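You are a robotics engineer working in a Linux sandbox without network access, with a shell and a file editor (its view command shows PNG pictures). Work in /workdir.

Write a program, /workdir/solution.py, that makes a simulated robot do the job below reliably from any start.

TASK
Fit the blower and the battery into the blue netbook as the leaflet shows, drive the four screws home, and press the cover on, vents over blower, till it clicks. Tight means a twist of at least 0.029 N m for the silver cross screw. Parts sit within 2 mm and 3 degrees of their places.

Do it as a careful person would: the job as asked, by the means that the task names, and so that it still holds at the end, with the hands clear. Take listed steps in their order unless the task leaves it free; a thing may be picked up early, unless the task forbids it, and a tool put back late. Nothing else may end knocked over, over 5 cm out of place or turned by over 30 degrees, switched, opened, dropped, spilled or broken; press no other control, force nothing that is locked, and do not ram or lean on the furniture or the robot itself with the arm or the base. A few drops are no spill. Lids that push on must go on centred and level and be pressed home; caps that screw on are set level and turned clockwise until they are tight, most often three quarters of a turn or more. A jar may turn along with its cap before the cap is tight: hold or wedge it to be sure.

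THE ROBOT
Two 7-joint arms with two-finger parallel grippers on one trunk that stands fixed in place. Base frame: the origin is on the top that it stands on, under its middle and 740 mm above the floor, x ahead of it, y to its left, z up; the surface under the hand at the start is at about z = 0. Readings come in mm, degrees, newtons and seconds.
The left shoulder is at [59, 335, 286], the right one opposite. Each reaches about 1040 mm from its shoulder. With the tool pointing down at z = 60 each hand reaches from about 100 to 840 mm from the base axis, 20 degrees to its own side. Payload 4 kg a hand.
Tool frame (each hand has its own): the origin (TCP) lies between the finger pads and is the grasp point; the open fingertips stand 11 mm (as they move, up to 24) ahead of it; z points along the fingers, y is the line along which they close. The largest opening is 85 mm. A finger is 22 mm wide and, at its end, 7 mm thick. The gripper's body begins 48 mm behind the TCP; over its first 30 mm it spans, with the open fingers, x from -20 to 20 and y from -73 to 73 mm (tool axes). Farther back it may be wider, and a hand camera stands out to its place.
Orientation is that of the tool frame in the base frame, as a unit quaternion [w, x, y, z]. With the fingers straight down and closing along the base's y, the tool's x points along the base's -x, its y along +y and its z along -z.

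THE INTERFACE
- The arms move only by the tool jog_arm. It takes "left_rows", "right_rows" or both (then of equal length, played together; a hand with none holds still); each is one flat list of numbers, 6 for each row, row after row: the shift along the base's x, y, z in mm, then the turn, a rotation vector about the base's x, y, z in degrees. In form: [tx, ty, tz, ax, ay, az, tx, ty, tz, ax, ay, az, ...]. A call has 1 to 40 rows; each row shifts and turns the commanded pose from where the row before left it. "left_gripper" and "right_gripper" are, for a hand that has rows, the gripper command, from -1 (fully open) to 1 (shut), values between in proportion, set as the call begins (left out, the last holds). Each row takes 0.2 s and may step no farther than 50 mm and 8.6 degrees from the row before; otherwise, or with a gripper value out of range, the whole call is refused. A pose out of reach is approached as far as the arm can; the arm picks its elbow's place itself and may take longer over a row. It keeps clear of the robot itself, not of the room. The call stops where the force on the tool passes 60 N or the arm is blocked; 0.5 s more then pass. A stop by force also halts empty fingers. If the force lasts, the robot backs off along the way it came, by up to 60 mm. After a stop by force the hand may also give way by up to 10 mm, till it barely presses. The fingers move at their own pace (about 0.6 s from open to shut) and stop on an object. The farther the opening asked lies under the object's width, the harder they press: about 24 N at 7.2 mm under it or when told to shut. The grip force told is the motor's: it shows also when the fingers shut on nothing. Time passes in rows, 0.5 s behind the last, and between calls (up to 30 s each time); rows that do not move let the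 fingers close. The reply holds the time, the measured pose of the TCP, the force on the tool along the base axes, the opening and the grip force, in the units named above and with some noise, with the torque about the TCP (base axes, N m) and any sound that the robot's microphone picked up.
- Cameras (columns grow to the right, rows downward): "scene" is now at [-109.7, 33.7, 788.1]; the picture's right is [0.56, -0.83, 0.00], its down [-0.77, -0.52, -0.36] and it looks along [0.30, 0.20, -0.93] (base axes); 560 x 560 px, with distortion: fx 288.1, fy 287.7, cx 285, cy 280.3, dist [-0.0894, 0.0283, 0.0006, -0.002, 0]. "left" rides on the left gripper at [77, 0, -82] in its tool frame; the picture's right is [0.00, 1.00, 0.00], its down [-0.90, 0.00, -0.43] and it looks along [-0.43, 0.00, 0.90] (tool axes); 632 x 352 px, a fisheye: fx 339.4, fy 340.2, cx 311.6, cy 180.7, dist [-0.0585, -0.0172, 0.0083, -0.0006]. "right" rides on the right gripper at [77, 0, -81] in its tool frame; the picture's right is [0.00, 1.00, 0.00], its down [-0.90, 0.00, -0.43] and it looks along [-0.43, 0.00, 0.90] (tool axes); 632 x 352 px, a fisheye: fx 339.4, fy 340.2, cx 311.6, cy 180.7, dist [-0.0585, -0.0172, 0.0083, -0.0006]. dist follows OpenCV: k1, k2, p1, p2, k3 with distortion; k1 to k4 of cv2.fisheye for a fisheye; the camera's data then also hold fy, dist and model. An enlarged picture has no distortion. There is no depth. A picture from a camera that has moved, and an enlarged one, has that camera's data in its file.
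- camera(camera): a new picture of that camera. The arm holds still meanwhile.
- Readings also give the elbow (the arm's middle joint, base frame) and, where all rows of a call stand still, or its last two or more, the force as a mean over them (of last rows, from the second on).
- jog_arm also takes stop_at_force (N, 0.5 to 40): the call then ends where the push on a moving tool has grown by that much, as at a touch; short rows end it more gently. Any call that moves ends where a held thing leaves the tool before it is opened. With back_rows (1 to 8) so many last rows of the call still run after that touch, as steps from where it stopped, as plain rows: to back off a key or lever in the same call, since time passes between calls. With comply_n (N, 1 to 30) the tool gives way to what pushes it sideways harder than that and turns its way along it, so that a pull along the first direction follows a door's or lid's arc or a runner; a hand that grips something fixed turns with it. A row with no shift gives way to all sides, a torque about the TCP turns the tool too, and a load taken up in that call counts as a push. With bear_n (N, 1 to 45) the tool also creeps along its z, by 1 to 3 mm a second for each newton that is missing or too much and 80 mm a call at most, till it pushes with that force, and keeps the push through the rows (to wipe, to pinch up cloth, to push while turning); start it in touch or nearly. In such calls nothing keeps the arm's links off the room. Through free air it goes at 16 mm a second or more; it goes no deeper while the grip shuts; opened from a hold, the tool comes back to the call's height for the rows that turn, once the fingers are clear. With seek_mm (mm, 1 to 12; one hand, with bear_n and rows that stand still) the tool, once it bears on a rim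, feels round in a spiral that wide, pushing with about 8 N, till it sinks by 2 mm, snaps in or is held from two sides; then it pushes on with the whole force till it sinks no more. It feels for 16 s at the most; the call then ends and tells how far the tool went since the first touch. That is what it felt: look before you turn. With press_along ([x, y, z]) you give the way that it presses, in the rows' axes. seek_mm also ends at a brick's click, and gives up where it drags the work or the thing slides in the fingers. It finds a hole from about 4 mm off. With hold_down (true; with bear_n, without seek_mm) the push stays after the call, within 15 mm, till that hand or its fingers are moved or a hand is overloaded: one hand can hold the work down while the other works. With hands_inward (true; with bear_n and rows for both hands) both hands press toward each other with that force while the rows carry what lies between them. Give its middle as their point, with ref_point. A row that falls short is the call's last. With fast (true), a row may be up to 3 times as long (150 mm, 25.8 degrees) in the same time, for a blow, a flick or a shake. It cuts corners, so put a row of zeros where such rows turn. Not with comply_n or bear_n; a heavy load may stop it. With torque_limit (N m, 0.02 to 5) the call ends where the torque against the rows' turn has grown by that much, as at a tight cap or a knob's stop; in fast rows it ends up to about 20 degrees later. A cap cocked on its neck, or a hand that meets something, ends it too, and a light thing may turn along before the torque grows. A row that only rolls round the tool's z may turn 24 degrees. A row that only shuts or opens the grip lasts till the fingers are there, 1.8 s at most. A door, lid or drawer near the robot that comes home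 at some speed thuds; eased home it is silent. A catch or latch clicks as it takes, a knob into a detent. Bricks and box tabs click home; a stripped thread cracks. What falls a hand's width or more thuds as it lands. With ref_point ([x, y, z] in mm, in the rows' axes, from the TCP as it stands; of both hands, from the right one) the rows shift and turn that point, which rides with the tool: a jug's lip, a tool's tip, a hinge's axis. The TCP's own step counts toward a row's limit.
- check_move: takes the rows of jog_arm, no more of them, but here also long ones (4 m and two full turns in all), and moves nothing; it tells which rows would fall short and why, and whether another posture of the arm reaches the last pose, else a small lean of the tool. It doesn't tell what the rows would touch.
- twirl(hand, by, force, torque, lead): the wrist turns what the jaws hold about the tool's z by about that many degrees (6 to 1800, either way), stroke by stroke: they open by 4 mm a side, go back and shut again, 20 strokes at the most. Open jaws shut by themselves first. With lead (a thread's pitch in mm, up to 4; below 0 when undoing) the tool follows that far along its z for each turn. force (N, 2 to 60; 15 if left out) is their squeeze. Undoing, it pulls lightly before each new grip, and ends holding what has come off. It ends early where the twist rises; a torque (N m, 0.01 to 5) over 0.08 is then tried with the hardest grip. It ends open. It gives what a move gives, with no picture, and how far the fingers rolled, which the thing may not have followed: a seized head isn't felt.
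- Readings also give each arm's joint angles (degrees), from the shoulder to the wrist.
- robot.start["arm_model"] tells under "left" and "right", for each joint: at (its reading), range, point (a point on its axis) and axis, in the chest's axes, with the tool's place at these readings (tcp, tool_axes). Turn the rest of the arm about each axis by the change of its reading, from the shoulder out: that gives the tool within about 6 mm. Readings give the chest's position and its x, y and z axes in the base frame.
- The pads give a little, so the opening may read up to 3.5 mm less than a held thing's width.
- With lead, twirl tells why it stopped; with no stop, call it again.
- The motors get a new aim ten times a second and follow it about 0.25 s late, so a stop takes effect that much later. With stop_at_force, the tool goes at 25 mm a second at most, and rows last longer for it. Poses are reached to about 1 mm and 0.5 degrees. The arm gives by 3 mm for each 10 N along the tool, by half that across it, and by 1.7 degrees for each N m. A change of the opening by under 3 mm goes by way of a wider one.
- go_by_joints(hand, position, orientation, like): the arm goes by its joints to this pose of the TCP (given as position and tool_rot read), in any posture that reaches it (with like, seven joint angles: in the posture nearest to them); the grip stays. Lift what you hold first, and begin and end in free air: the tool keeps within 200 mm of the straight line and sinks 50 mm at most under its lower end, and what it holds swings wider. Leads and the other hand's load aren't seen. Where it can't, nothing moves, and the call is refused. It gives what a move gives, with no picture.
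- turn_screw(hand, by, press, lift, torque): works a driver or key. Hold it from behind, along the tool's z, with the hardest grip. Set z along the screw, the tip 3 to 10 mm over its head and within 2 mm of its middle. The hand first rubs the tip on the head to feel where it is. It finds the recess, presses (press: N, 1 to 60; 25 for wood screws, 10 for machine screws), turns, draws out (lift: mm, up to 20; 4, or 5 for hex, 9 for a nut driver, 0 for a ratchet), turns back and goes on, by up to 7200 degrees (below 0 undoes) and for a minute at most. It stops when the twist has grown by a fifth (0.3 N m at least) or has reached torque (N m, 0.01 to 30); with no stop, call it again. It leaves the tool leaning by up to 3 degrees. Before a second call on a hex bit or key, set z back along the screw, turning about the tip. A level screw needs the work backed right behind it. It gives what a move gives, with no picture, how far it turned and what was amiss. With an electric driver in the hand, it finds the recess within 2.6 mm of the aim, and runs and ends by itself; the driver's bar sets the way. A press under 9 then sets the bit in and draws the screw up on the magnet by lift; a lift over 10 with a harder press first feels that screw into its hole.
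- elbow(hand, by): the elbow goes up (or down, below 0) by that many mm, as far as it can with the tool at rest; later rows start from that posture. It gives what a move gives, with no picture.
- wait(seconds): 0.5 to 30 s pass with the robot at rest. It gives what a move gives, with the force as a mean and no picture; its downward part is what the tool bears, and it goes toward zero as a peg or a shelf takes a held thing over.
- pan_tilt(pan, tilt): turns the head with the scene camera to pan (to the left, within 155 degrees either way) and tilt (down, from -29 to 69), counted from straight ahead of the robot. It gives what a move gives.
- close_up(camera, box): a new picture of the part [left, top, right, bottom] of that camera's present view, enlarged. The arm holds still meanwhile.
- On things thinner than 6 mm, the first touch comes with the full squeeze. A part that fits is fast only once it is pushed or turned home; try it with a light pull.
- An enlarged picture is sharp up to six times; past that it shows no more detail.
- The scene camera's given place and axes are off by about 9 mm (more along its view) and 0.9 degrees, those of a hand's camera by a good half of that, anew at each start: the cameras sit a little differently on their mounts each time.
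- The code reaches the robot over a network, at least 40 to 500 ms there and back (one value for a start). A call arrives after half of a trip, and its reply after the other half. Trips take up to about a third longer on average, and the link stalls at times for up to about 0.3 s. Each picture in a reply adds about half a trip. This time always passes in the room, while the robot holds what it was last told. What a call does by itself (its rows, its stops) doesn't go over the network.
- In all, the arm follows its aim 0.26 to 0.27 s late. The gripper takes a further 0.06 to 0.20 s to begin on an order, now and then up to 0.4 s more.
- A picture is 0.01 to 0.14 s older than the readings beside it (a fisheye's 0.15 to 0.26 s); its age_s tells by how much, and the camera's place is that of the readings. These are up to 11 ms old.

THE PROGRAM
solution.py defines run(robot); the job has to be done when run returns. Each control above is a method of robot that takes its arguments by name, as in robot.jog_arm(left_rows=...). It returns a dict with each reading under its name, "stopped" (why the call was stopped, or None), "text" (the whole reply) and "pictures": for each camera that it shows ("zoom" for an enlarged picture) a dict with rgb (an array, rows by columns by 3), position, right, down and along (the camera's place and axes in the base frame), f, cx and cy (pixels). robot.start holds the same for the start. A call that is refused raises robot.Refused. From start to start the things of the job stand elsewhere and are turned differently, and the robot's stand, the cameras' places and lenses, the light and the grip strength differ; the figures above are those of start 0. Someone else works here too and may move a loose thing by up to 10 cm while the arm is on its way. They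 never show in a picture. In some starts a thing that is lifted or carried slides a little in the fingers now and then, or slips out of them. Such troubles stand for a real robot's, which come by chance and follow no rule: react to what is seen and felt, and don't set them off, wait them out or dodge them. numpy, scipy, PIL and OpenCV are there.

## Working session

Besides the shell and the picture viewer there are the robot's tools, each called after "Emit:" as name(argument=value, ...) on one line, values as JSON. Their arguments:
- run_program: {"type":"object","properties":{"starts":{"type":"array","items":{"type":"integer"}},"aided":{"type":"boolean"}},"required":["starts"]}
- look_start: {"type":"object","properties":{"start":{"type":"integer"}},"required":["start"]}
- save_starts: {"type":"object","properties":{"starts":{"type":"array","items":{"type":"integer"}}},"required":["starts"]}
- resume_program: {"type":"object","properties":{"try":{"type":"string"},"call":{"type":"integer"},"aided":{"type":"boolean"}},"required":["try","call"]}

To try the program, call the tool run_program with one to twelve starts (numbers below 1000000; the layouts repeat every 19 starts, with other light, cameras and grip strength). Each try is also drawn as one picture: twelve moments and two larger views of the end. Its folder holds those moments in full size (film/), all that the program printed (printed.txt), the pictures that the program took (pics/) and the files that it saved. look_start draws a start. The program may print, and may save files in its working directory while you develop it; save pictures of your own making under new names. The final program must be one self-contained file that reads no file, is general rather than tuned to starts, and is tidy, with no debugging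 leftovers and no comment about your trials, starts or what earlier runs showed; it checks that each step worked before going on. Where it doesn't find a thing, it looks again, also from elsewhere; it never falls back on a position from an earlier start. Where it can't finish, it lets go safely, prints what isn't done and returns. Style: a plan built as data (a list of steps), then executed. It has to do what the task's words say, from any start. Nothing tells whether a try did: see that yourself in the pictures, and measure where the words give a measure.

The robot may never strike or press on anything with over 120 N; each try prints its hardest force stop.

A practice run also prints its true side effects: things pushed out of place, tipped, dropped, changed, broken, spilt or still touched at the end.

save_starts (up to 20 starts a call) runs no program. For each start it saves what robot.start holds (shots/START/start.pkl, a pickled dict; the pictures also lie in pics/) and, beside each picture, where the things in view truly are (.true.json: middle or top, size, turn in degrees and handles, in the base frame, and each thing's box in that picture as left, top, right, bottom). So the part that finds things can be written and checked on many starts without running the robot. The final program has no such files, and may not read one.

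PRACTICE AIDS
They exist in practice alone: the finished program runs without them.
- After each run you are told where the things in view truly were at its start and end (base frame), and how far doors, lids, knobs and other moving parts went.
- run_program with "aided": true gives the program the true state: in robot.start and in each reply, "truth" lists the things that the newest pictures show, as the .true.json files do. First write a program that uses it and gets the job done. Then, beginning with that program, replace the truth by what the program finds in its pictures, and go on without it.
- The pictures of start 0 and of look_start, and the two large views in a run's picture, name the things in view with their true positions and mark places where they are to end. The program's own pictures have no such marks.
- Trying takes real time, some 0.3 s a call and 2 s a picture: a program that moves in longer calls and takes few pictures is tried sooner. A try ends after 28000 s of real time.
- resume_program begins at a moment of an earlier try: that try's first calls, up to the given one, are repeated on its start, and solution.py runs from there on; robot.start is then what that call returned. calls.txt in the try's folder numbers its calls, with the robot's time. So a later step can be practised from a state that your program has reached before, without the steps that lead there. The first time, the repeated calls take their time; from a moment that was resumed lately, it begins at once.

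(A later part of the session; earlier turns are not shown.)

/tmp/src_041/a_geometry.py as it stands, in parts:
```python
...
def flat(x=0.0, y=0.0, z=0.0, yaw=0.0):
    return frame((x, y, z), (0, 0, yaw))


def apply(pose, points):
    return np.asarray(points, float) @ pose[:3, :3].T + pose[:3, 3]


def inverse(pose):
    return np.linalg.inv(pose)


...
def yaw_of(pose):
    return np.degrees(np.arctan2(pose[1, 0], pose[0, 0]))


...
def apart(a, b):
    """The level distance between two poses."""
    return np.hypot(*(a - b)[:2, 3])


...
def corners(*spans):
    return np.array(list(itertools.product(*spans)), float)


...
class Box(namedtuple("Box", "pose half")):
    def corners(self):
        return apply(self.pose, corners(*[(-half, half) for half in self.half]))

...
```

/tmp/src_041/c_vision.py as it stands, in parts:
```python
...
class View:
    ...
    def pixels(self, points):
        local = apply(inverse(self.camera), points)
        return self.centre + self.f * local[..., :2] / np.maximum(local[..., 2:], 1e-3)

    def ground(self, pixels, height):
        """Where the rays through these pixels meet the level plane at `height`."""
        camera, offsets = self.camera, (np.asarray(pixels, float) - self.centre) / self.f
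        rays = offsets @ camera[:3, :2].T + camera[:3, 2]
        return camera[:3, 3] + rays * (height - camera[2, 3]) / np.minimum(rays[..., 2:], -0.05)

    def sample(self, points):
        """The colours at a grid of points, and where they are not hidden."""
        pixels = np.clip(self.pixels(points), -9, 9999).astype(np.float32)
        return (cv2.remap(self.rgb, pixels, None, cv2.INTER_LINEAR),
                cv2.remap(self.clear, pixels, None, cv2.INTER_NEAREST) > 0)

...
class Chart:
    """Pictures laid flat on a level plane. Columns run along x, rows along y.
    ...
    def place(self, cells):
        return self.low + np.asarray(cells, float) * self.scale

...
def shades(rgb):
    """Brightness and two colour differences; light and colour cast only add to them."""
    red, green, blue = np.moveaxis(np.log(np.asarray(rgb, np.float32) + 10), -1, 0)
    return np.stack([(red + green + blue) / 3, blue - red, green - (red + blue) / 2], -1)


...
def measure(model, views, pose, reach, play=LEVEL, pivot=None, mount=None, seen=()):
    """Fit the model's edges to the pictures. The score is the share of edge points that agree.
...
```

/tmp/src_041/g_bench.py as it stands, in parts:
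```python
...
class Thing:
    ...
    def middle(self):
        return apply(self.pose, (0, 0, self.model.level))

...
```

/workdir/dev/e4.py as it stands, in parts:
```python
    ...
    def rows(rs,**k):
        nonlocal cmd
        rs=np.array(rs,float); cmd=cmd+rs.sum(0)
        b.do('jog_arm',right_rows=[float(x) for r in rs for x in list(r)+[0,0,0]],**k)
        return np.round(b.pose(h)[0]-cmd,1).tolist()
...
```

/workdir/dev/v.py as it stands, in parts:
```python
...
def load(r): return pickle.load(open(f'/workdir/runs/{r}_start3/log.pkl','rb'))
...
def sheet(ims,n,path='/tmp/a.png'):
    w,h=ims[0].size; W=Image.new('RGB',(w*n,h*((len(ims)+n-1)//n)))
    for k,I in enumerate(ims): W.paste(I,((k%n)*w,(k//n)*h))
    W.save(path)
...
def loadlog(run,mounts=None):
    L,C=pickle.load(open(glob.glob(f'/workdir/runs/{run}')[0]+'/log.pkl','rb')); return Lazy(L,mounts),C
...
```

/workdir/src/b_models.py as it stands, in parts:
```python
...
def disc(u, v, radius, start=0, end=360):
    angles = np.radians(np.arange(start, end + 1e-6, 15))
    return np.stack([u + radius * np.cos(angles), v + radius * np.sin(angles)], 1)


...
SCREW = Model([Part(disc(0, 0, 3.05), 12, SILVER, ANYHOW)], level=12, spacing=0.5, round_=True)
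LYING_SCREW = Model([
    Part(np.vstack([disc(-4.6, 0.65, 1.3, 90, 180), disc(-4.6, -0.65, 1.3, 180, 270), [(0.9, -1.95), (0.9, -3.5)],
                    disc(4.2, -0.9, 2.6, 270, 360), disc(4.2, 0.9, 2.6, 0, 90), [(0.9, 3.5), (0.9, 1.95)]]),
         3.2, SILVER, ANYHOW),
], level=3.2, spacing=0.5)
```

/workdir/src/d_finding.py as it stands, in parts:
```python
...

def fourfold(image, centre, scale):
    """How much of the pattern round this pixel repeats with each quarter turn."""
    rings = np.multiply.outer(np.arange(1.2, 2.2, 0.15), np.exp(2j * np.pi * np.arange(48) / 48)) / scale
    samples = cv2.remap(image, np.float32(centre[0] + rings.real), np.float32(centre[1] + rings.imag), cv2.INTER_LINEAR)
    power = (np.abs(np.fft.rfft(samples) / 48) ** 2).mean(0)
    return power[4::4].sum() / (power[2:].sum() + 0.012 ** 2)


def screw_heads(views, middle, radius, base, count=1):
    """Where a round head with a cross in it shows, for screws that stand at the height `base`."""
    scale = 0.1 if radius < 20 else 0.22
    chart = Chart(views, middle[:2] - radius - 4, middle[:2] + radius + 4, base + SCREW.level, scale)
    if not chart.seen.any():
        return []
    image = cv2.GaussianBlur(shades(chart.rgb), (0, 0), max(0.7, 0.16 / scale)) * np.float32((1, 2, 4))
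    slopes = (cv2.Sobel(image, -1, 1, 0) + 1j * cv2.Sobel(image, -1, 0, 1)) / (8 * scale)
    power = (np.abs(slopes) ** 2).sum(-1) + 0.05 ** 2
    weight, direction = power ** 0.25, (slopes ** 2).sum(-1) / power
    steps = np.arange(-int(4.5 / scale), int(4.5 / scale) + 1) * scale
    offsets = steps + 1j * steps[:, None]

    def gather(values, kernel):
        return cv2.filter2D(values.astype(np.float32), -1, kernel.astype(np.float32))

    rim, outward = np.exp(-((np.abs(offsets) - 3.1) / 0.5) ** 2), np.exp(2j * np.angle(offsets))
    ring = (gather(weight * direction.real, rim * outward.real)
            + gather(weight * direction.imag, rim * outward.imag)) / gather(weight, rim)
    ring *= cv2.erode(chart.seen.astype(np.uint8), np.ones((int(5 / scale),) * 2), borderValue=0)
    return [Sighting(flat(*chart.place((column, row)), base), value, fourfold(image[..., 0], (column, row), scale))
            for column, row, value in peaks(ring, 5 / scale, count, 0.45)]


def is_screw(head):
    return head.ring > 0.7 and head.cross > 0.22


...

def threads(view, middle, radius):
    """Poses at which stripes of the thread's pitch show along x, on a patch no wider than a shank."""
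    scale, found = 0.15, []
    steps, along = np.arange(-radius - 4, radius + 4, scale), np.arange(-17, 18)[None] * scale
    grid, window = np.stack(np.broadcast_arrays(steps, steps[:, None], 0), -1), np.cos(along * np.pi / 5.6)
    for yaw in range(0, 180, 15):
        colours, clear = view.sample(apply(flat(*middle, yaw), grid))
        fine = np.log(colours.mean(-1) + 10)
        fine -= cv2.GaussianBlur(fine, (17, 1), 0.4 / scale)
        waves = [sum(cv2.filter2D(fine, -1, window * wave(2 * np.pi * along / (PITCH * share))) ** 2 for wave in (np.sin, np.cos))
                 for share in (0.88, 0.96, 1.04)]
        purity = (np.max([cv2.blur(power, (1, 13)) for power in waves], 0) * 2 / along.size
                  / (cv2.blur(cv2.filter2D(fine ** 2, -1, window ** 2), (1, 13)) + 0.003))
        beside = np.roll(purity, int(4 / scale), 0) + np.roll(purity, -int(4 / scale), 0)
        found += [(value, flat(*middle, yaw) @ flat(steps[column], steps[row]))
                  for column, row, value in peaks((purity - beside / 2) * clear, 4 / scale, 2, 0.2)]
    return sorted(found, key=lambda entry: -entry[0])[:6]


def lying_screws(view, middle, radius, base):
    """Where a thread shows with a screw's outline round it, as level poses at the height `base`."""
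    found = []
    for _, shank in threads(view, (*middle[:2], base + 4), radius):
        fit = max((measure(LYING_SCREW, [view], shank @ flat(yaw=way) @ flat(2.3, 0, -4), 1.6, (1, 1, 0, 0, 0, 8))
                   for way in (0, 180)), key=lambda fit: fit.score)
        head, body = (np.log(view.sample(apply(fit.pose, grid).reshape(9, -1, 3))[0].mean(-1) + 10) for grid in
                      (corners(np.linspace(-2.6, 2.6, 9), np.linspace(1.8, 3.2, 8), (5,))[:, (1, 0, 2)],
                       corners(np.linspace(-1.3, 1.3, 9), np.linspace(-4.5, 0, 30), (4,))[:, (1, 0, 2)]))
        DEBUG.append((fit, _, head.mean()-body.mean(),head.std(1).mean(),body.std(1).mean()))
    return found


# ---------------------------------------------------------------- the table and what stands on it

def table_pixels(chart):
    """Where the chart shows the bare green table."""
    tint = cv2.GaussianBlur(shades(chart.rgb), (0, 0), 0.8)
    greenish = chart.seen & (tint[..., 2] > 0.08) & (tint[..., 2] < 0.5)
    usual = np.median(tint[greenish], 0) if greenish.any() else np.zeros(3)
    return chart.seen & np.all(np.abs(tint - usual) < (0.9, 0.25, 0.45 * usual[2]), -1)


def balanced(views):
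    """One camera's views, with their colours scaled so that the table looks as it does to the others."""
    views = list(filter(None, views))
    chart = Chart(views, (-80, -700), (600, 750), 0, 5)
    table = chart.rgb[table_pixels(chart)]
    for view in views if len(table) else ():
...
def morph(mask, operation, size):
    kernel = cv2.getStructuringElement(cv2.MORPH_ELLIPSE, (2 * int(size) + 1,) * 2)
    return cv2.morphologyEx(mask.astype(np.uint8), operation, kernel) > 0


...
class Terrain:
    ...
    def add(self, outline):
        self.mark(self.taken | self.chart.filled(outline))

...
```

```bash
cd /workdir; cp -r src /tmp/src_044; python3 - <<'E'
import re
p='src/d_finding.py'; s=open(p).read()
old=s[s.index('def lying_screws('):s.index('# ---------------------------------------------------------------- the table and what')]
new='''def lying_screws(view, middle, radius, base):
    """Where a thread shows with a screw's outline round it and a smooth head beside it, as level poses."""
    found = []
    for _, shank in threads(view, (*middle[:2], base + 4), radius):
        fit = max((measure(LYING_SCREW, [view], shank @ flat(yaw=way) @ flat(2.3, 0, -4), 1.6, (1, 1, 0, 0, 0, 8))
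                   for way in (0, 180)), key=lambda fit: fit.score)
        head = brightness(view, fit.pose, corners(np.linspace(1.8, 3.2, 8), np.linspace(-2.6, 2.6, 9), (5,)), 8)
        body = brightness(view, fit.pose, corners(np.linspace(-4.5, 0, 30), np.linspace(-1.3, 1.3, 9), (4,)), 30)
        DEBUG.append((fit, _, head.mean()-body.mean(),head.std(0).mean(),body.std(0).mean()))
        if (fit.score > 0.55 and head.std(0).mean() < 0.12 and head.mean() > body.mean() + 0.05
                and all(apart(fit.pose, other) > 6 for other in found)):
            found.append(fit.pose)
    return found


def head_down_screw(view, head):
    """If this round thing is a screw that stands on its head, with its bright tip over the middle: its pose."""
    base = head.pose[2, 3]
    pose = flat(*view.ground(view.pixels(apply(head.pose, (0, 0, SCREW.level))), base + 5)[:2], base)
    rings = np.vstack([np.c_[disc(0, 0, radius), np.full(25, SCREW.level)] for radius in (0.4, 1.0, 1.65)])
    tips = [pose @ flat(dx, dy) for dx, dy in corners(*[np.linspace(-1.5, 1.5, 13)] * 2)]
    shine = [np.percentile(seen[:2], 15) - np.percentile(seen[2], 70) for seen in
             (brightness(view, tip, rings, 3) for tip in tips)]
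    DEBUG2.append((max(shine),head))
    return tips[np.argmax(shine)] if head.ring > 0.7 and max(shine) > 0.1 else None


'''
s=s.replace(old,new)
s=s.replace('''def threads(view''','''def brightness(view, pose, points, rows):
    """The logarithm of the brightness at these points, which are in the axes of `pose`, as so many rows."""
    return np.log(view.sample(apply(pose, points).reshape(rows, -1, 3))[0].mean(-1) + 10)


def threads(view''')
s=s.replace("4 / scale, 2, 0.2)]","4 / scale, 2, 0.24)]")
open(p,'w').write(s)
E
cd dev; cat > s7.py <<'E'
from v import *
import v as M
M.DEBUG=DEBUG=[]; M.DEBUG2=DEBUG2=[]
D=pickle.load(open('drops.pkl','rb')); cur=None
for run,i,rad,t in D:
    if rad>50: continue
    if run!=cur: V,C=loadlog(run); cur=run
    v=V[i]; c=np.array(t['centre']); base=c[2]-(6 if t['tilt']%180<5 else 3)
    if rad==45: base=12 if base>8 else 0
    DEBUG.clear(); DEBUG2.clear(); t0=time.time(); r=16 if rad==21 else 42
    H=screw_heads([v],v.point,r,base,8)
    out=[('up',h.pose) for h in H if is_screw(h)]+[('down',p) for p in (head_down_screw(v,h) for h in H) if p is not None]+[('ly',p) for p in lying_screws(v,v.point,r,base)]
    print(run[9:],i,rad,'tilt',t['tilt'],f'{time.time()-t0:.1f}s',[(k,int(apart(p,flat(*c)))) for k,p in out],'|',*[f'[{apart(f.pose,flat(*c)):.0f} s{f.score:.2f} p{p:.2f} d{a:.2f} h{b:.2f}]' for f,p,a,b,_ in DEBUG[:4] if f.score>0.45 or apart(f.pose,flat(*c))<5],'|',*[f'({apart(h.pose,flat(*c)):.0f} r{h.ring:.2f} c{h.cross:.2f} t{s:.2f})' for s,h in DEBUG2 if h.ring>0.68])
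E
python3 s7.py | cut -c1-230
```

```text
104 39 21 tilt 0 0.4s [] | |
104 40 45 tilt 0 1.4s [] | [38 s0.66 p0.41 d-0.09 h0.01] [44 s0.60 p0.25 d-1.84 h0.31] | (22 r0.88 c0.08 t-0.02)
104 44 21 tilt 0 0.1s [('up', 0), ('down', 0)] | | (1 r0.90 c0.84 t0.15)
104 45 45 tilt 0 0.8s [('up', 0), ('down', 0)] | | (0 r0.90 c0.68 t0.15)
104 87 21 tilt 75 0.6s [('ly', 0)] | [1 s0.85 p0.53 d0.46 h0.05] [1 s0.78 p0.50 d0.46 h0.08] [1 s0.82 p0.44 d0.42 h0.05] [2 s0.79 p0.43 d0.20 h0.24] | (3 r0.68 c0.05 t0.06)
104 88 45 tilt 75 1.8s [('ly', 1)] | [1 s0.75 p0.42 d0.41 h0.07] [1 s0.67 p0.41 d0.32 h0.12] [1 s0.84 p0.39 d0.37 h0.13] [1 s0.66 p0.34 d0.31 h0.12] | (2 r0.70 c0.13 t0.03)
105 33 21 tilt 75 0.6s [('ly', 0)] | [0 s0.88 p0.44 d0.37 h0.03] [1 s0.88 p0.43 d0.37 h0.03] [0 s0.72 p0.37 d0.18 h0.09] [1 s0.82 p0.30 d0.35 h0.10] |
105 34 45 tilt 75 0.9s [('up', 58), ('ly', 1)] | [2 s0.72 p0.29 d0.20 h0.07] [1 s0.90 p0.29 d0.36 h0.02] [0 s0.54 p0.26 d0.26 h0.07] | (58 r0.74 c0.43 t0.09) (4 r0.71 c0.09 t0.04)
105 38 21 tilt 180 0.2s [('down', 0)] | | (0 r0.86 c0.15 t0.31)
105 39 45 tilt 180 0.7s [('down', 0), ('down', 37), ('down', 36)] | | (31 r0.97 c0.02 t0.02) (0 r0.83 c0.09 t0.43) (36 r0.83 c0.05 t0.55) (29 r0.79 c0.05 t-0.24) (35 r0.71 c0.02 t0.14)
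105 43 21 tilt 0 0.2s [('up', 0), ('down', 0)] | | (1 r0.91 c0.87 t0.13)
105 44 45 tilt 0 0.6s [('up', 0), ('down', 0)] | | (1 r0.91 c0.38 t0.16)
105 52 21 tilt 74 0.6s [('ly', 2)] | [2 s0.73 p0.55 d0.67 h0.07] [1 s0.91 p0.54 d0.19 h0.00] [1 s0.91 p0.53 d0.20 h0.00] [1 s0.91 p0.52 d0.19 h0.00] |
105 53 45 tilt 74 1.1s [('ly', 2)] | [1 s0.93 p0.69 d0.00 h0.02] [2 s0.61 p0.56 d0.20 h0.15] [2 s0.76 p0.52 d-0.24 h0.09] [1 s0.64 p0.42 d-0.34 h0.19] |
106 33 21 tilt 75 0.6s [('ly', 0)] | [1 s0.91 p0.52 d0.51 h0.02] [1 s0.88 p0.51 d0.51 h0.01] [1 s0.84 p0.51 d0.47 h0.09] [0 s0.67 p0.47 d-0.09 h0.24] |
106 34 45 tilt 75 1.3s [] | [60 s0.52 p0.55 d-0.36 h0.01] [49 s0.48 p0.54 d-0.34 h0.06] [38 s0.46 p0.52 d-0.23 h0.06] | (4 r0.71 c0.14 t0.04)
106 38 21 tilt 75 0.6s [('ly', 2)] | [2 s0.60 p0.60 d0.58 h0.06] [1 s0.85 p0.50 d0.55 h0.01] [1 s0.85 p0.45 d0.48 h0.09] [1 s0.54 p0.42 d0.24 h0.11] |
106 39 45 tilt 75 1.6s [('down', 42), ('down', 1), ('ly', 3)] | [3 s0.57 p0.54 d0.60 h0.06] [1 s0.81 p0.36 d0.43 h0.01] [1 s0.88 p0.33 d0.45 h0.01] [1 s0.78 p0.29 d0.26 h0.13] | (42 r0.86 c0.03 t0.49) (4 r0.71 c0.03 t0.19)
106 43 21 tilt 0 0.1s [('up', 0), ('down', 1)] | | (1 r0.89 c0.93 t0.18)
106 44 45 tilt 0 0.6s [('up', 0)] | | (0 r0.88 c0.47 t0.06)
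106 48 21 tilt 0 0.2s [('up', 0), ('down', 0)] | | (0 r0.90 c0.89 t0.15)
106 49 45 tilt 0 0.6s [('up', 0), ('down', 0)] | | (0 r0.90 c0.23 t0.14)
108 39 21 tilt 0 0.2s [] | | (1 r0.78 c0.07 t0.08) (15 r0.74 c0.05 t0.02)
108 40 45 tilt 0 0.8s [('up', 0), ('down', 54)] | | (37 r0.97 c0.03 t-0.06) (0 r0.75 c0.29 t0.03) (14 r0.75 c0.02 t-0.08) (53 r0.73 c0.04 t0.64) (32 r0.72 c0.03 t0.05)
108 44 21 tilt 75 0.7s [('ly', 0)] | [0 s0.88 p0.61 d0.29 h0.01] [0 s0.90 p0.56 d0.25 h0.07] [0 s0.88 p0.53 d0.17 h0.08] [1 s0.81 p0.52 d0.11 h0.08] |
108 45 45 tilt 75 1.1s [('ly', 5)] | [4 s0.82 p0.62 d-0.74 h0.19] [1 s0.81 p0.57 d0.08 h0.22] [4 s0.76 p0.43 d-0.79 h0.22] [5 s0.75 p0.28 d0.56 h0.08] | (4 r0.69 c0.04 t0.07)
108 49 21 tilt 180 0.2s [('down', 0)] | | (1 r0.92 c0.05 t0.55)
108 50 45 tilt 180 0.7s [('down', 0)] | | (1 r0.86 c0.08 t0.48)
110 46 21 tilt 180 0.1s [('down', 0)] | | (1 r0.88 c0.05 t0.64)
110 47 45 tilt 180 1.2s [('down', 0)] | [34 s0.52 p0.44 d0.17 h0.04] [46 s0.63 p0.35 d-0.01 h0.12] [73 s0.62 p0.30 d-1.61 h0.15] | (2 r0.93 c0.15 t0.65)
110 51 21 tilt 0 0.2s [('up', 0), ('down', 24)] | | (0 r0.86 c0.61 t0.05) (23 r0.83 c0.07 t0.27)
110 52 45 tilt 0 1.0s [('down', 67), ('down', 1), ('down', 42), ('down', 53)] | [80 s0.67 p0.30 d-1.45 h0.00] | (66 r0.96 c0.03 t0.19) (1 r0.85 c0.12 t0.26) (41 r0.78 c0.11 t0.28) (51 r0.72 c0.02 t0.80)
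110 56 21 tilt 75 0.6s [('down', 2), ('ly', 0)] | [0 s0.84 p0.59 d0.52 h0.03] [0 s0.85 p0.56 d0.49 h0.03] [1 s0.84 p0.50 d0.51 h0.08] [1 s0.73 p0.46 d0.14 h0.29] | (4 r0.72 c0.07 t0.27)
110 57 45 tilt 75 0.9s [('down', 3), ('ly', 0)] | [2 s0.70 p0.48 d-0.01 h0.38] [1 s0.75 p0.44 d0.55 h0.08] [2 s0.70 p0.42 d0.15 h0.32] [1 s0.66 p0.37 d0.19 h0.13] | (4 r0.75 c0.09 t0.11)
111 31 21 tilt 75 0.6s [('ly', 1)] | [2 s0.84 p0.55 d0.07 h0.38] [2 s0.79 p0.42 d0.09 h0.26] [1 s0.76 p0.38 d0.42 h0.10] [1 s0.57 p0.30 d0.38 h0.06] |
111 32 45 tilt 75 1.0s [('ly', 1)] | [1 s0.67 p0.51 d0.36 h0.25] [2 s0.75 p0.33 d0.46 h0.11] [1 s0.70 p0.33 d0.35 h0.26] [1 s0.82 p0.26 d0.41 h0.18] |
111 36 21 tilt 75 0.6s [('ly', 0)] | [0 s0.76 p0.68 d0.18 h0.07] [1 s0.78 p0.60 d0.28 h0.05] [0 s0.76 p0.58 d0.17 h0.08] [1 s0.66 p0.50 d0.13 h0.11] | (4 r0.70 c0.07 t0.09)
111 37 45 tilt 75 0.9s [('ly', 1)] | [1 s0.78 p0.61 d0.23 h0.18] [1 s0.78 p0.50 d0.24 h0.17] [1 s0.78 p0.49 d0.36 h0.10] [2 s0.70 p0.25 d0.28 h0.09] | (2 r0.71 c0.14 t0.08)
111 41 21 tilt 0 0.1s [('up', 0), ('down', 0)] | | (1 r0.88 c0.83 t0.14)
111 42 45 tilt 0 0.7s [] | | (0 r0.87 c0.07 t0.09)
116 39 21 tilt 57 0.5s [('ly', 1)] | [3 s0.39 p0.38 d0.04 h0.15] [17 s0.49 p0.34 d-0.40 h0.03] [1 s0.75 p0.27 d0.26 h0.09] [22 s0.52 p0.25 d0.03 h0.07] |
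116 40 45 tilt 57 1.3s [('ly', 0)] | [0 s0.81 p0.56 d0.49 h0.09] [0 s0.69 p0.47 d0.41 h0.08] [1 s0.75 p0.38 d0.48 h0.11] [68 s0.74 p0.33 d-0.51 h0.60] | (58 r0.73 c0.15 t0.09)
116 44 21 tilt 75 0.5s [('down', 15), ('ly', 0)] | [0 s0.90 p0.48 d0.52 h0.02] [1 s0.84 p0.47 d0.49 h0.05] [0 s0.76 p0.47 d0.48 h0.07] [0 s0.88 p0.47 d0.52 h0.01] | (15 r0.78 c0.04 t0.69) (4 r0.68 c0.12 t0.12)
116 45 45 tilt 75 1.0s [('down', 16), ('ly', 0)] | [1 s0.87 p0.46 d0.52 h0.06] [1 s0.85 p0.32 d0.52 h0.05] [0 s0.78 p0.27 d0.44 h0.11] [1 s0.75 p0.26 d0.43 h0.09] | (17 r0.85 c0.03 t0.58) (4 r0.69 c0.04 t0.01)
116 49 21 tilt 75 0.6s [('ly', 0)] | [0 s0.78 p0.50 d0.36 h0.06] [0 s0.84 p0.50 d0.37 h0.02] [0 s0.78 p0.46 d0.36 h0.06] [1 s0.78 p0.41 d-0.05 h0.20] | (3 r0.72 c0.06 t0.04)
116 50 45 tilt 75 1.1s [('ly', 0)] | [0 s0.79 p0.46 d0.33 h0.19] [1 s0.73 p0.40 d0.16 h0.17] [1 s0.69 p0.37 d0.35 h0.12] [1 s0.72 p0.28 d0.15 h0.17] | (3 r0.72 c0.14 t0.05)
118 31 21 tilt 180 0.2s [('down', 1)] | | (1 r0.89 c0.13 t0.23) (15 r0.87 c0.07 t-0.39)
118 32 45 tilt 180 0.6s [('down', 66), ('down', 0)] | | (16 r0.92 c0.18 t0.02) (65 r0.84 c0.03 t0.32) (2 r0.77 c0.14 t0.14)
118 36 21 tilt 74 0.6s [('down', 3), ('ly', 1)] | [2 s0.79 p0.62 d0.36 h0.31] [2 s0.70 p0.58 d0.23 h0.19] [1 s0.84 p0.56 d0.47 h0.03] [2 s0.82 p0.47 d-0.04 h0.16] | (3 r0.73 c0.15 t0.24)
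118 37 45 tilt 74 1.0s [('down', 1), ('ly', 1)] | [6 s0.61 p0.69 d-0.12 h0.02] [6 s0.66 p0.58 d-0.12 h0.02] [2 s0.67 p0.57 d0.28 h0.11] [2 s0.69 p0.42 d-0.11 h0.12] | (3 r0.71 c0.20 t0.40)
118 84 21 tilt 0 0.1s [('up', 0), ('down', 0)] | | (0 r0.91 c0.33 t0.11)
118 85 45 tilt 0 0.5s [('up', 0)] | | (1 r0.88 c0.79 t0.05)
```

```bash
cd /workdir/dev; cat > s8.py <<'E'
from v import *
import v as M
M.DEBUG=DEBUG=[]; M.DEBUG2=DEBUG2=[]
D=pickle.load(open('drops.pkl','rb')); cur=None; A=[];B=[]
def crop(v,p,text):
    c=Chart([v],p[:2]-7,p[:2]+7,p[2],0.09); I=Image.fromarray((255*(c.rgb/255)**0.7).astype(np.uint8)[:155,:155]); ImageDraw.Draw(I).text((2,2),text,fill=(255,255,0)); return I
for run,i,rad,t in D:
    if rad>50: continue
    if run!=cur: V,C=loadlog(run); cur=run
    v=V[i]; c=np.array(t['centre']); base=c[2]-(6 if t['tilt']%180<5 else 3)
    if rad==45: base=12 if base>8 else 0
    r=16 if rad==21 else 42
    H=screw_heads([v],v.point,r,base,8)
    if t['tilt']<5 or t['tilt']>175: A.append(crop(v,c+(0,0,6),f'{run[9:]} {i}'))
    for h in H:
        if apart(h.pose,flat(*c))>7 and (is_screw(h) or head_down_screw(v,h) is not None): B.append(crop(v,h.pose[:3,3]+(0,0,12),f'F {run[9:]} {i} {is_screw(h)}'))
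sheet(A+B,10)
E
python3 s8.py
```

```text
(no output)
```

View /tmp/a.png

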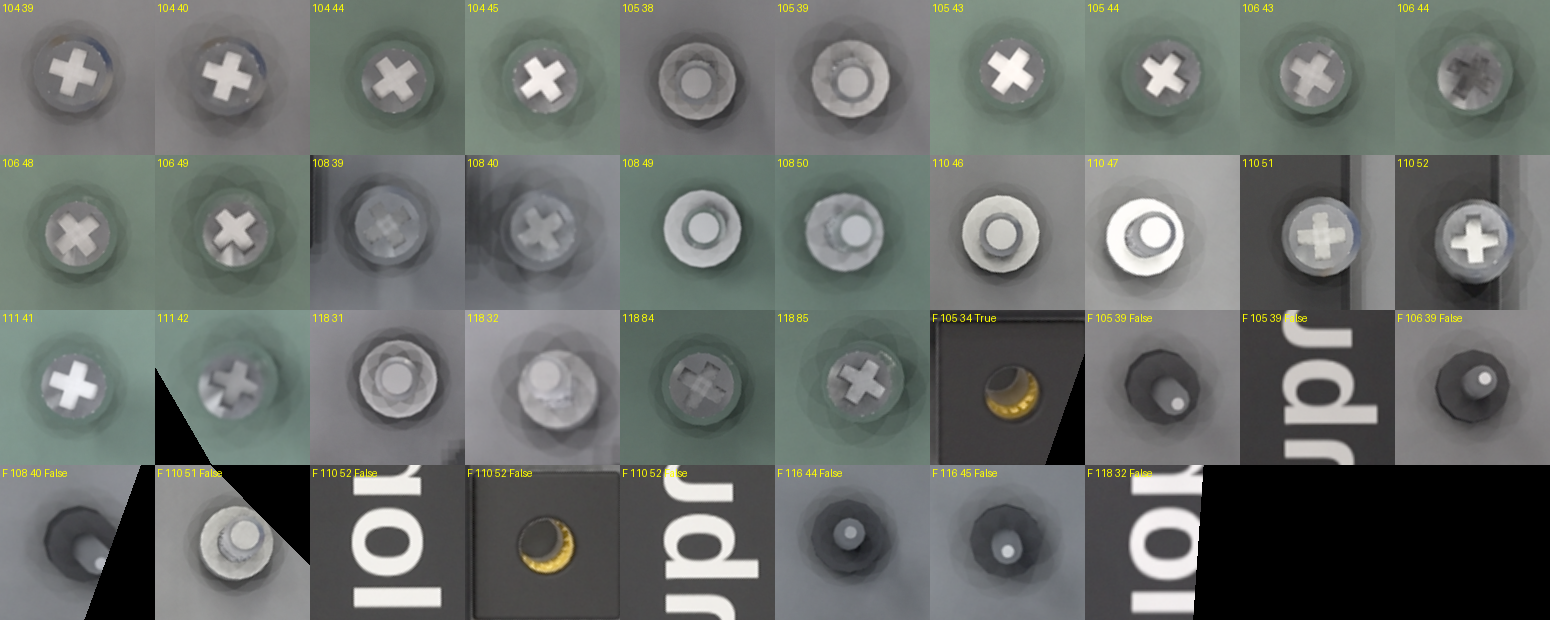

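```bash
cd /workdir; python3 - <<'E'
p='src/d_finding.py'; s=open(p).read()
old=s[s.index('def lying_screws('):s.index('# ---------------------------------------------------------------- the table and what')]
new='''def lying_screws(view, middle, radius, base):
    """Where a thread shows with a screw's outline round it and a smooth head beside it, as level poses."""
    fits = []
    for shank, way in itertools.product(threads(view, (*middle[:2], base + 4), radius), (0, 180)):
        fit = measure(LYING_SCREW, [view], shank @ flat(yaw=way) @ flat(2.3, 0, -4), 1.6, (1, 1, 0, 0, 0, 8))
        head = brightness(view, fit.pose, corners(np.linspace(1.8, 3.2, 8), np.linspace(-2.6, 2.6, 9), (5,)), 8)
        body = brightness(view, fit.pose, corners(np.linspace(-4.5, 0, 30), np.linspace(-1.3, 1.3, 9), (4,)), 30)
        if fit.score > 0.6 and head.std(0).mean() < 0.12 and head.mean() > body.mean() + 0.05:
            fits.append((fit.score - 2 * head.std(0).mean(), fit.pose))
    DEBUG.extend(fits)
    return [pose for _, pose in sorted(fits, key=lambda entry: -entry[0])]


def head_down_screw(view, head):
    """If this round thing is a bright screw that stands on its head, its flat tip over the middle: its pose."""
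    base = head.pose[2, 3]
    pose = flat(*view.ground(view.pixels(apply(head.pose, (0, 0, SCREW.level))), base + 5)[:2], base)

    def rings(pose, height, *radii):
        return brightness(view, pose, np.vstack([np.c_[disc(0, 0, r), np.full(25, height)] for r in radii]), len(radii))

    def shine(pose):
        *tip, chamfer = rings(pose, SCREW.level, 0.4, 1.05, 1.65)
        return np.min(tip) - np.ptp(tip) - np.percentile(chamfer, 70)

    rim, beside = rings(pose, 5, 2.9, 4.2)
    if head.ring < 0.7 or np.percentile(rim, 20) < np.median(beside) + 0.15:
        return None
    pose = max((pose @ flat(*shift) for shift in corners(*[np.linspace(-1.5, 1.5, 16)] * 2)), key=shine)
    DEBUG2.append((shine(pose),head))
    return pose if shine(pose) > 0.05 else None


'''
s=s.replace(old,new)
s=s.replace('''4 / scale, 2, 0.24)]
    return sorted(found, key=lambda entry: -entry[0])[:6]''','''4 / scale, 5, 0.24)]
    best = []
    for _, pose in sorted(found, key=lambda entry: -entry[0]):
        if sum(apart(pose, other) < 4 for other in best) < 3:
            best.append(pose)
    return best[:20]''')
s=s.replace("return head.ring > 0.7 and head.cross > 0.22","return head.cross > 0.22 and head.ring + head.cross / 2 > 0.85")
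open(p,'w').write(s)
E
cd dev; cat > s7.py <<'E'
from v import *
import v as M
M.DEBUG=DEBUG=[]; M.DEBUG2=DEBUG2=[]
D=pickle.load(open('drops.pkl','rb')); cur=None
for run,i,rad,t in D:
    if rad>50: continue
    if run!=cur: V,C=loadlog(run); cur=run
    v=V[i]; c=np.array(t['centre']); base=c[2]-(6 if t['tilt']%180<5 else 3)
    if rad==45: base=12 if base>8 else 0
    DEBUG.clear(); DEBUG2.clear(); t0=time.time(); r=16 if rad==21 else 42
    H=screw_heads([v],v.point,r,base,14)
    out=[('up',h.pose) for h in H if is_screw(h)]+[('ly',p) for p in lying_screws(v,v.point,r,base)]+[('down',p) for p in (head_down_screw(v,h) for h in H) if p is not None]
    o=[]
    for k,p in out:
        if all(apart(p,q)>6 for _,q in o): o.append((k,p))
    print(run[9:],i,rad,'tilt',t['tilt'],f'{time.time()-t0:.1f}s',[(k,int(apart(p,flat(*c)))) for k,p in o],*[f'<r{h.ring:.2f} c{h.cross:.2f}>' for h in H if apart(h.pose,flat(*c))<3 and t['tilt']<5],'|',*[f'[{apart(p,flat(*c)):.0f} s{s:.2f} y{yaw_of(p):.0f}]' for s,p in sorted(DEBUG,key=lambda e:-e[0])[:3]],'|',*[f'({apart(h.pose,flat(*c)):.0f} t{s:.2f})' for s,h in DEBUG2 if s>-0.1])
E
python3 s7.py | cut -c1-200
```

```text
104 39 21 tilt 0 0.2s [] <r0.60 c0.18> | |
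104 40 45 tilt 0 0.7s [('up', 35)] <r0.60 c0.38> | |
104 44 21 tilt 0 0.2s [('up', 0)] <r0.90 c0.84> | |
104 45 45 tilt 0 0.4s [('up', 0)] <r0.90 c0.68> | |
104 87 21 tilt 75 0.3s [('ly', 0)] | [1 s0.75 y33] [1 s0.71 y53] [1 s0.63 y31] |
104 88 45 tilt 75 0.7s [('ly', 1)] | [1 s0.61 y55] |
105 33 21 tilt 75 0.4s [('ly', 0)] | [1 s0.83 y111] [0 s0.83 y112] [0 s0.54 y126] |
105 34 45 tilt 75 0.7s [('up', 58), ('ly', 1)] | [1 s0.85 y112] [2 s0.57 y94] |
105 38 21 tilt 180 0.1s [('down', 0)] | | (0 t0.20)
105 39 45 tilt 180 0.5s [('down', 0)] | | (0 t0.33)
105 43 21 tilt 0 0.1s [('up', 0)] <r0.91 c0.87> | |
105 44 45 tilt 0 0.5s [('up', 0)] <r0.91 c0.38> | |
105 52 21 tilt 74 0.3s [('ly', 0)] | [1 s0.90 y-90] [1 s0.90 y-90] [2 s0.60 y-85] |
105 53 45 tilt 74 0.6s [('ly', 2)] | [2 s0.67 y-90] |
106 33 21 tilt 75 0.8s [('ly', 0)] | [1 s0.88 y4] [1 s0.86 y9] [1 s0.66 y-4] |
106 34 45 tilt 75 1.7s [('ly', 1)] | [2 s0.42 y-18] |
106 38 21 tilt 75 0.3s [('ly', 0)] | [1 s0.83 y152] [1 s0.68 y141] |
106 39 45 tilt 75 0.7s [('ly', 0)] | [1 s0.86 y152] [1 s0.78 y150] |
106 43 21 tilt 0 0.1s [('up', 0)] <r0.89 c0.93> | |
106 44 45 tilt 0 0.4s [('up', 0)] <r0.88 c0.47> | |
106 48 21 tilt 0 0.1s [('up', 0)] <r0.90 c0.89> | |
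106 49 45 tilt 0 0.4s [('up', 0)] <r0.90 c0.23> | |
108 39 21 tilt 0 0.1s [] <r0.78 c0.07> | |
108 40 45 tilt 0 0.6s [('up', 0)] <r0.75 c0.29> | |
108 44 21 tilt 75 0.9s [('ly', 0)] | [0 s0.86 y-78] [0 s0.76 y-87] [0 s0.72 y-92] |
108 45 45 tilt 75 0.7s [('ly', 43)] | [43 s0.46 y87] |
108 49 21 tilt 180 0.1s [('down', 0)] | | (1 t0.46)
108 50 45 tilt 180 0.5s [('down', 0)] | | (1 t0.40)
110 46 21 tilt 180 0.1s [('down', 0)] | | (1 t0.48)
110 47 45 tilt 180 1.3s [('down', 1)] | | (2 t0.60)
110 51 21 tilt 0 0.2s [('up', 0), ('down', 24)] <r0.86 c0.61> | | (23 t0.13)
110 52 45 tilt 0 0.5s [] <r0.85 c0.12> | |
110 56 21 tilt 75 0.3s [('ly', 0)] | [0 s0.78 y99] [0 s0.78 y100] [1 s0.67 y116] |
110 57 45 tilt 75 0.7s [('ly', 0)] | [1 s0.58 y114] |
111 31 21 tilt 75 0.3s [('ly', 1)] | [1 s0.56 y177] |
111 32 45 tilt 75 0.6s [('ly', 1)] | [2 s0.53 y-180] |
111 36 21 tilt 75 0.3s [('ly', 0)] | [1 s0.68 y-164] [0 s0.61 y172] [0 s0.61 y172] |
111 37 45 tilt 75 0.6s [('ly', 1)] | [1 s0.57 y-164] |
111 41 21 tilt 0 0.1s [('up', 0)] <r0.88 c0.83> | |
111 42 45 tilt 0 0.4s [] <r0.87 c0.07> | |
116 39 21 tilt 57 0.4s [('ly', 1)] | [1 s0.57 y-39] |
116 40 45 tilt 57 1.1s [('ly', 0), ('ly', 66)] | [0 s0.63 y-55] [67 s0.56 y61] [0 s0.53 y-58] |
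116 44 21 tilt 75 0.3s [('ly', 0)] | [0 s0.87 y25] [1 s0.73 y19] [0 s0.62 y33] |
116 45 45 tilt 75 0.7s [('ly', 0)] | [1 s0.74 y22] [1 s0.74 y22] [0 s0.55 y42] |
116 49 21 tilt 75 0.4s [('ly', 0)] | [0 s0.80 y133] [0 s0.66 y129] [0 s0.66 y129] |
116 50 45 tilt 75 0.7s [('ly', 0)] | [1 s0.45 y143] |
118 31 21 tilt 180 0.2s [('down', 0)] | | (1 t0.12)
118 32 45 tilt 180 0.5s [('down', 0)] | | (2 t0.07)
118 36 21 tilt 74 0.3s [('ly', 1)] | [1 s0.77 y-25] |
118 37 45 tilt 74 0.7s [('ly', 1)] | [2 s0.44 y-50] |
118 84 21 tilt 0 0.2s [('up', 0)] <r0.91 c0.33> | |
118 85 45 tilt 0 0.5s [('up', 0)] <r0.88 c0.79> | |
```

```bash
cd /workdir; python3 - <<'E'
p='src/d_finding.py'; s=open(p).read()
old=s[s.index('def fourfold('):s.index('def screw_heads(')]
new='''def fourfold(image, centre, scale):
    """How much of the pattern round this pixel, or round one close by, repeats with each quarter turn."""
    rings = np.multiply.outer(np.arange(1.2, 2.2, 0.15), np.exp(2j * np.pi * np.arange(48) / 48))
    rings = np.add.outer(corners(*[np.linspace(-0.6, 0.6, 7)] * 2) @ (1, 1j), rings).reshape(-1, 48) / scale
    samples = cv2.remap(image, np.float32(centre[0] + rings.real), np.float32(centre[1] + rings.imag), cv2.INTER_LINEAR)
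    power = (np.abs(np.fft.rfft(samples.reshape(49, -1, 48)) / 48) ** 2).mean(1)
    return np.max(power[:, 4::4].sum(1) / (power[:, 2:].sum(1) + 0.012 ** 2))


'''
s=s.replace(old,new)
open(p,'w').write(s)
E
cd dev; cat > s9.py <<'E'
from v import *
R=[]
for run in sorted(glob.glob('/workdir/runs/044_*')+glob.glob('/workdir/runs/038_*')):
    run=run.split('/')[-1]; V,C=loadlog(run)
    for i,d in enumerate(V.L):
        if d['radius']<50 and d['cam']!='scene' and 'held' not in d and d['truth'] and ('view_of' in d['tag'] or 'drop' in d['tag']):
            v=V[i]; base=12 if d['point'][2]>14 else 0
            S=[t for t in d['truth'] if t['name']=='silver cross screw']
            for h in screw_heads([v],v.point,min(d['radius']-3,42),base,14):
                t=min(S,key=lambda t:apart(h.pose,flat(*t['centre']))) if S else None
                dist=apart(h.pose,flat(*t['centre'])) if t else 99
                col=shades(v.sample(apply(h.pose,corners(np.linspace(-2,2,9),np.linspace(-2,2,9),(12,)))[None])[0][0])
                R.append((dist<2.5 and t['tilt']<10,dist,h.ring,h.cross,np.percentile(-col[:,1],90),run,i,t['tilt'] if t else 0))
pickle.dump(R,open('/tmp/R.pkl','wb'))
P=[r for r in R if r[0]]; N=[r for r in R if not r[0] and r[1]>2.5]
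print(len(P),len(N))
for r in sorted(P,key=lambda r:r[2]+r[3]/2)[:12]+sorted(P,key=lambda r:r[3])[:8]: print('P',np.round(r[1:5],2),*r[5:])
print('warm',np.percentile([r[4] for r in P],[50,95,100]))
for r in sorted([r for r in N if r[3]>0.2],key=lambda r:-r[2]-r[3]/2)[:30]: print('N',np.round(r[1:5],2),*r[5:])
E
python3 s9.py
```

```text
115 392
P [ 0.71  0.78  0.29 -0.02] 044_start108 39 0
P [0.5  0.86 0.31 0.05] 038_start106 49 0
P [0.28 0.87 0.33 0.05] 038_start106 38 0
P [0.5  0.91 0.3  0.05] 038_start105 38 0
P [0.71 0.6  0.93 0.06] 044_start104 39 0
P [0.32 0.6  0.97 0.06] 044_start104 40 0
P [ 0.48  0.92  0.35 -0.03] 044_start116 41 0
P [0.14 0.9  0.41 0.06] 044_start104 28 0
P [0.5  0.9  0.44 0.05] 044_start105 35 0
P [ 0.23  0.86  0.52 -0.02] 038_start108 51 0
P [ 0.33  0.91  0.46 -0.08] 038_start103 51 0
P [ 0.35  0.9   0.5  -0.01] 038_start102 39 0
P [ 0.71  0.78  0.29 -0.02] 044_start108 39 0
P [0.5  0.91 0.3  0.05] 038_start105 38 0
P [0.5  0.86 0.31 0.05] 038_start106 49 0
P [0.28 0.87 0.33 0.05] 038_start106 38 0
P [ 0.48  0.92  0.35 -0.03] 044_start116 41 0
P [0.14 0.9  0.41 0.06] 044_start104 28 0
P [0.5  0.9  0.44 0.05] 044_start105 35 0
P [ 0.33  0.91  0.46 -0.08] 038_start103 51 0
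warm [0.04 0.06 0.07]
N [61.92  0.78  0.46  1.13] 044_start105 34 75
N [14.36  0.88  0.25  1.21] 044_start118 31 180
N [ 3.61  0.72  0.54 -0.03] 044_start110 56 75
N [ 3.32  0.72  0.52 -0.06] 044_start116 49 75
N [61.1   0.81  0.32  1.12] 044_start116 40 57
N [ 3.25  0.72  0.49 -0.06] 044_start116 50 75
N [16.53  0.85  0.22  1.13] 038_start102 57 75
N [ 3.77  0.72  0.48 -0.05] 044_start116 71 75
N [ 3.6   0.76  0.38 -0.01] 044_start110 80 75
N [35.05  0.6   0.71  0.05] 044_start104 40 0
N [3.52 0.7  0.5  0.03] 044_start106 39 75
N [ 3.69  0.75  0.39 -0.03] 044_start110 57 75
N [16.53  0.84  0.2   1.15] 038_start102 56 75
N [ 3.57  0.7   0.48 -0.05] 044_start111 36 75
N [ 3.6   0.76  0.35 -0.  ] 044_start110 81 75
N [3.21 0.71 0.42 0.04] 044_start118 37 74
N [ 3.73  0.63  0.59 -0.  ] 038_start102 56 75
N [3.12 0.68 0.45 0.05] 044_start104 87 75
N [ 3.73  0.62  0.58 -0.  ] 038_start102 57 75
N [ 3.2   0.67  0.45 -0.04] 038_start103 63 75
N [ 4.16  0.67  0.45 -0.02] 044_start108 44 75
N [4.04 0.68 0.43 0.03] 044_start110 102 75
N [2.88 0.73 0.33 0.05] 044_start118 36 74
N [3.98 0.67 0.43 0.03] 044_start110 103 75
N [ 4.03  0.71  0.35 -0.05] 044_start116 74 75
N [ 4.31  0.68  0.41 -0.05] 044_start111 32 75
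N [ 3.94  0.7   0.35 -0.05] 044_start116 73 75
N [ 4.3   0.69  0.36 -0.05] 044_start116 76 75
N [21.44  0.75  0.24  1.19] 044_start104 39 0
N [3.34 0.7  0.34 0.03] 044_start105 34 75
```

```bash
cd /workdir/dev; cat > s10.py <<'E'
from v import *
D=pickle.load(open('drops.pkl','rb')); ims=[]
for run,i,rad,t in D:
    if (run[9:],i) not in (('110',157),('108',105),('106',53),('118',89)): continue
    V,C=loadlog(run); v=V[i]; c=np.array(t['centre'])
    ch=Chart([v],c[:2]-75,c[:2]+75,c[2],0.3); g=shades(ch.rgb)[...,2]>0.55; g=morph(g,cv2.MORPH_OPEN,2)
    P=ch.place(np.argwhere(g)[:,::-1]); (m,(w,h),a)=cv2.minAreaRect(P.astype(np.float32)); a+=90*(h>w)
    T=flat(*m,c[2],a)
    if apply(inverse(T),c)[0]>0: T=T@flat(yaw=180)
    off=apply(inverse(T),c); T=T@flat(off[0]); print(run,off,w,h,np.median(ch.rgb[g],0))
    xs,ys=np.arange(-72,72,0.1),np.arange(-15,15,0.1)
    im=v.sample(apply(T,np.stack(np.broadcast_arrays(xs,ys[:,None],0),-1)))[0]
    I=Image.fromarray((255*(im/255)**0.7).astype(np.uint8)); d=ImageDraw.Draw(I)
    for x in range(-70,71,10): d.line([(x+72)*10,0,(x+72)*10,12],fill=(255,255,0)); d.text(((x+72)*10+2,2),str(x),fill=(255,255,0))
    for y in (-10,-5,5,10): d.line([0,(y+15)*10,25,(y+15)*10],fill=(255,255,0))
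    ims.append(I)
sheet(ims,1)
E
python3 s10.py
```

```text
044_start106 [-17.93  -0.62   0.  ] 20.01722526550293 99.23226928710938 [ 45.32 131.32  60.99]
044_start108 [-18.91  -0.79   0.  ] 19.875795364379883 98.52061462402344 [28.74 86.48 43.  ]
044_start110 [-17.42   1.14   0.  ] 20.059314727783203 98.78927612304688 [ 51.9  146.    68.09]
044_start118 [-8.4  -0.66  0.  ] 78.83561706542969 20.681303024291992 [ 37.52 105.25  51.29]
```

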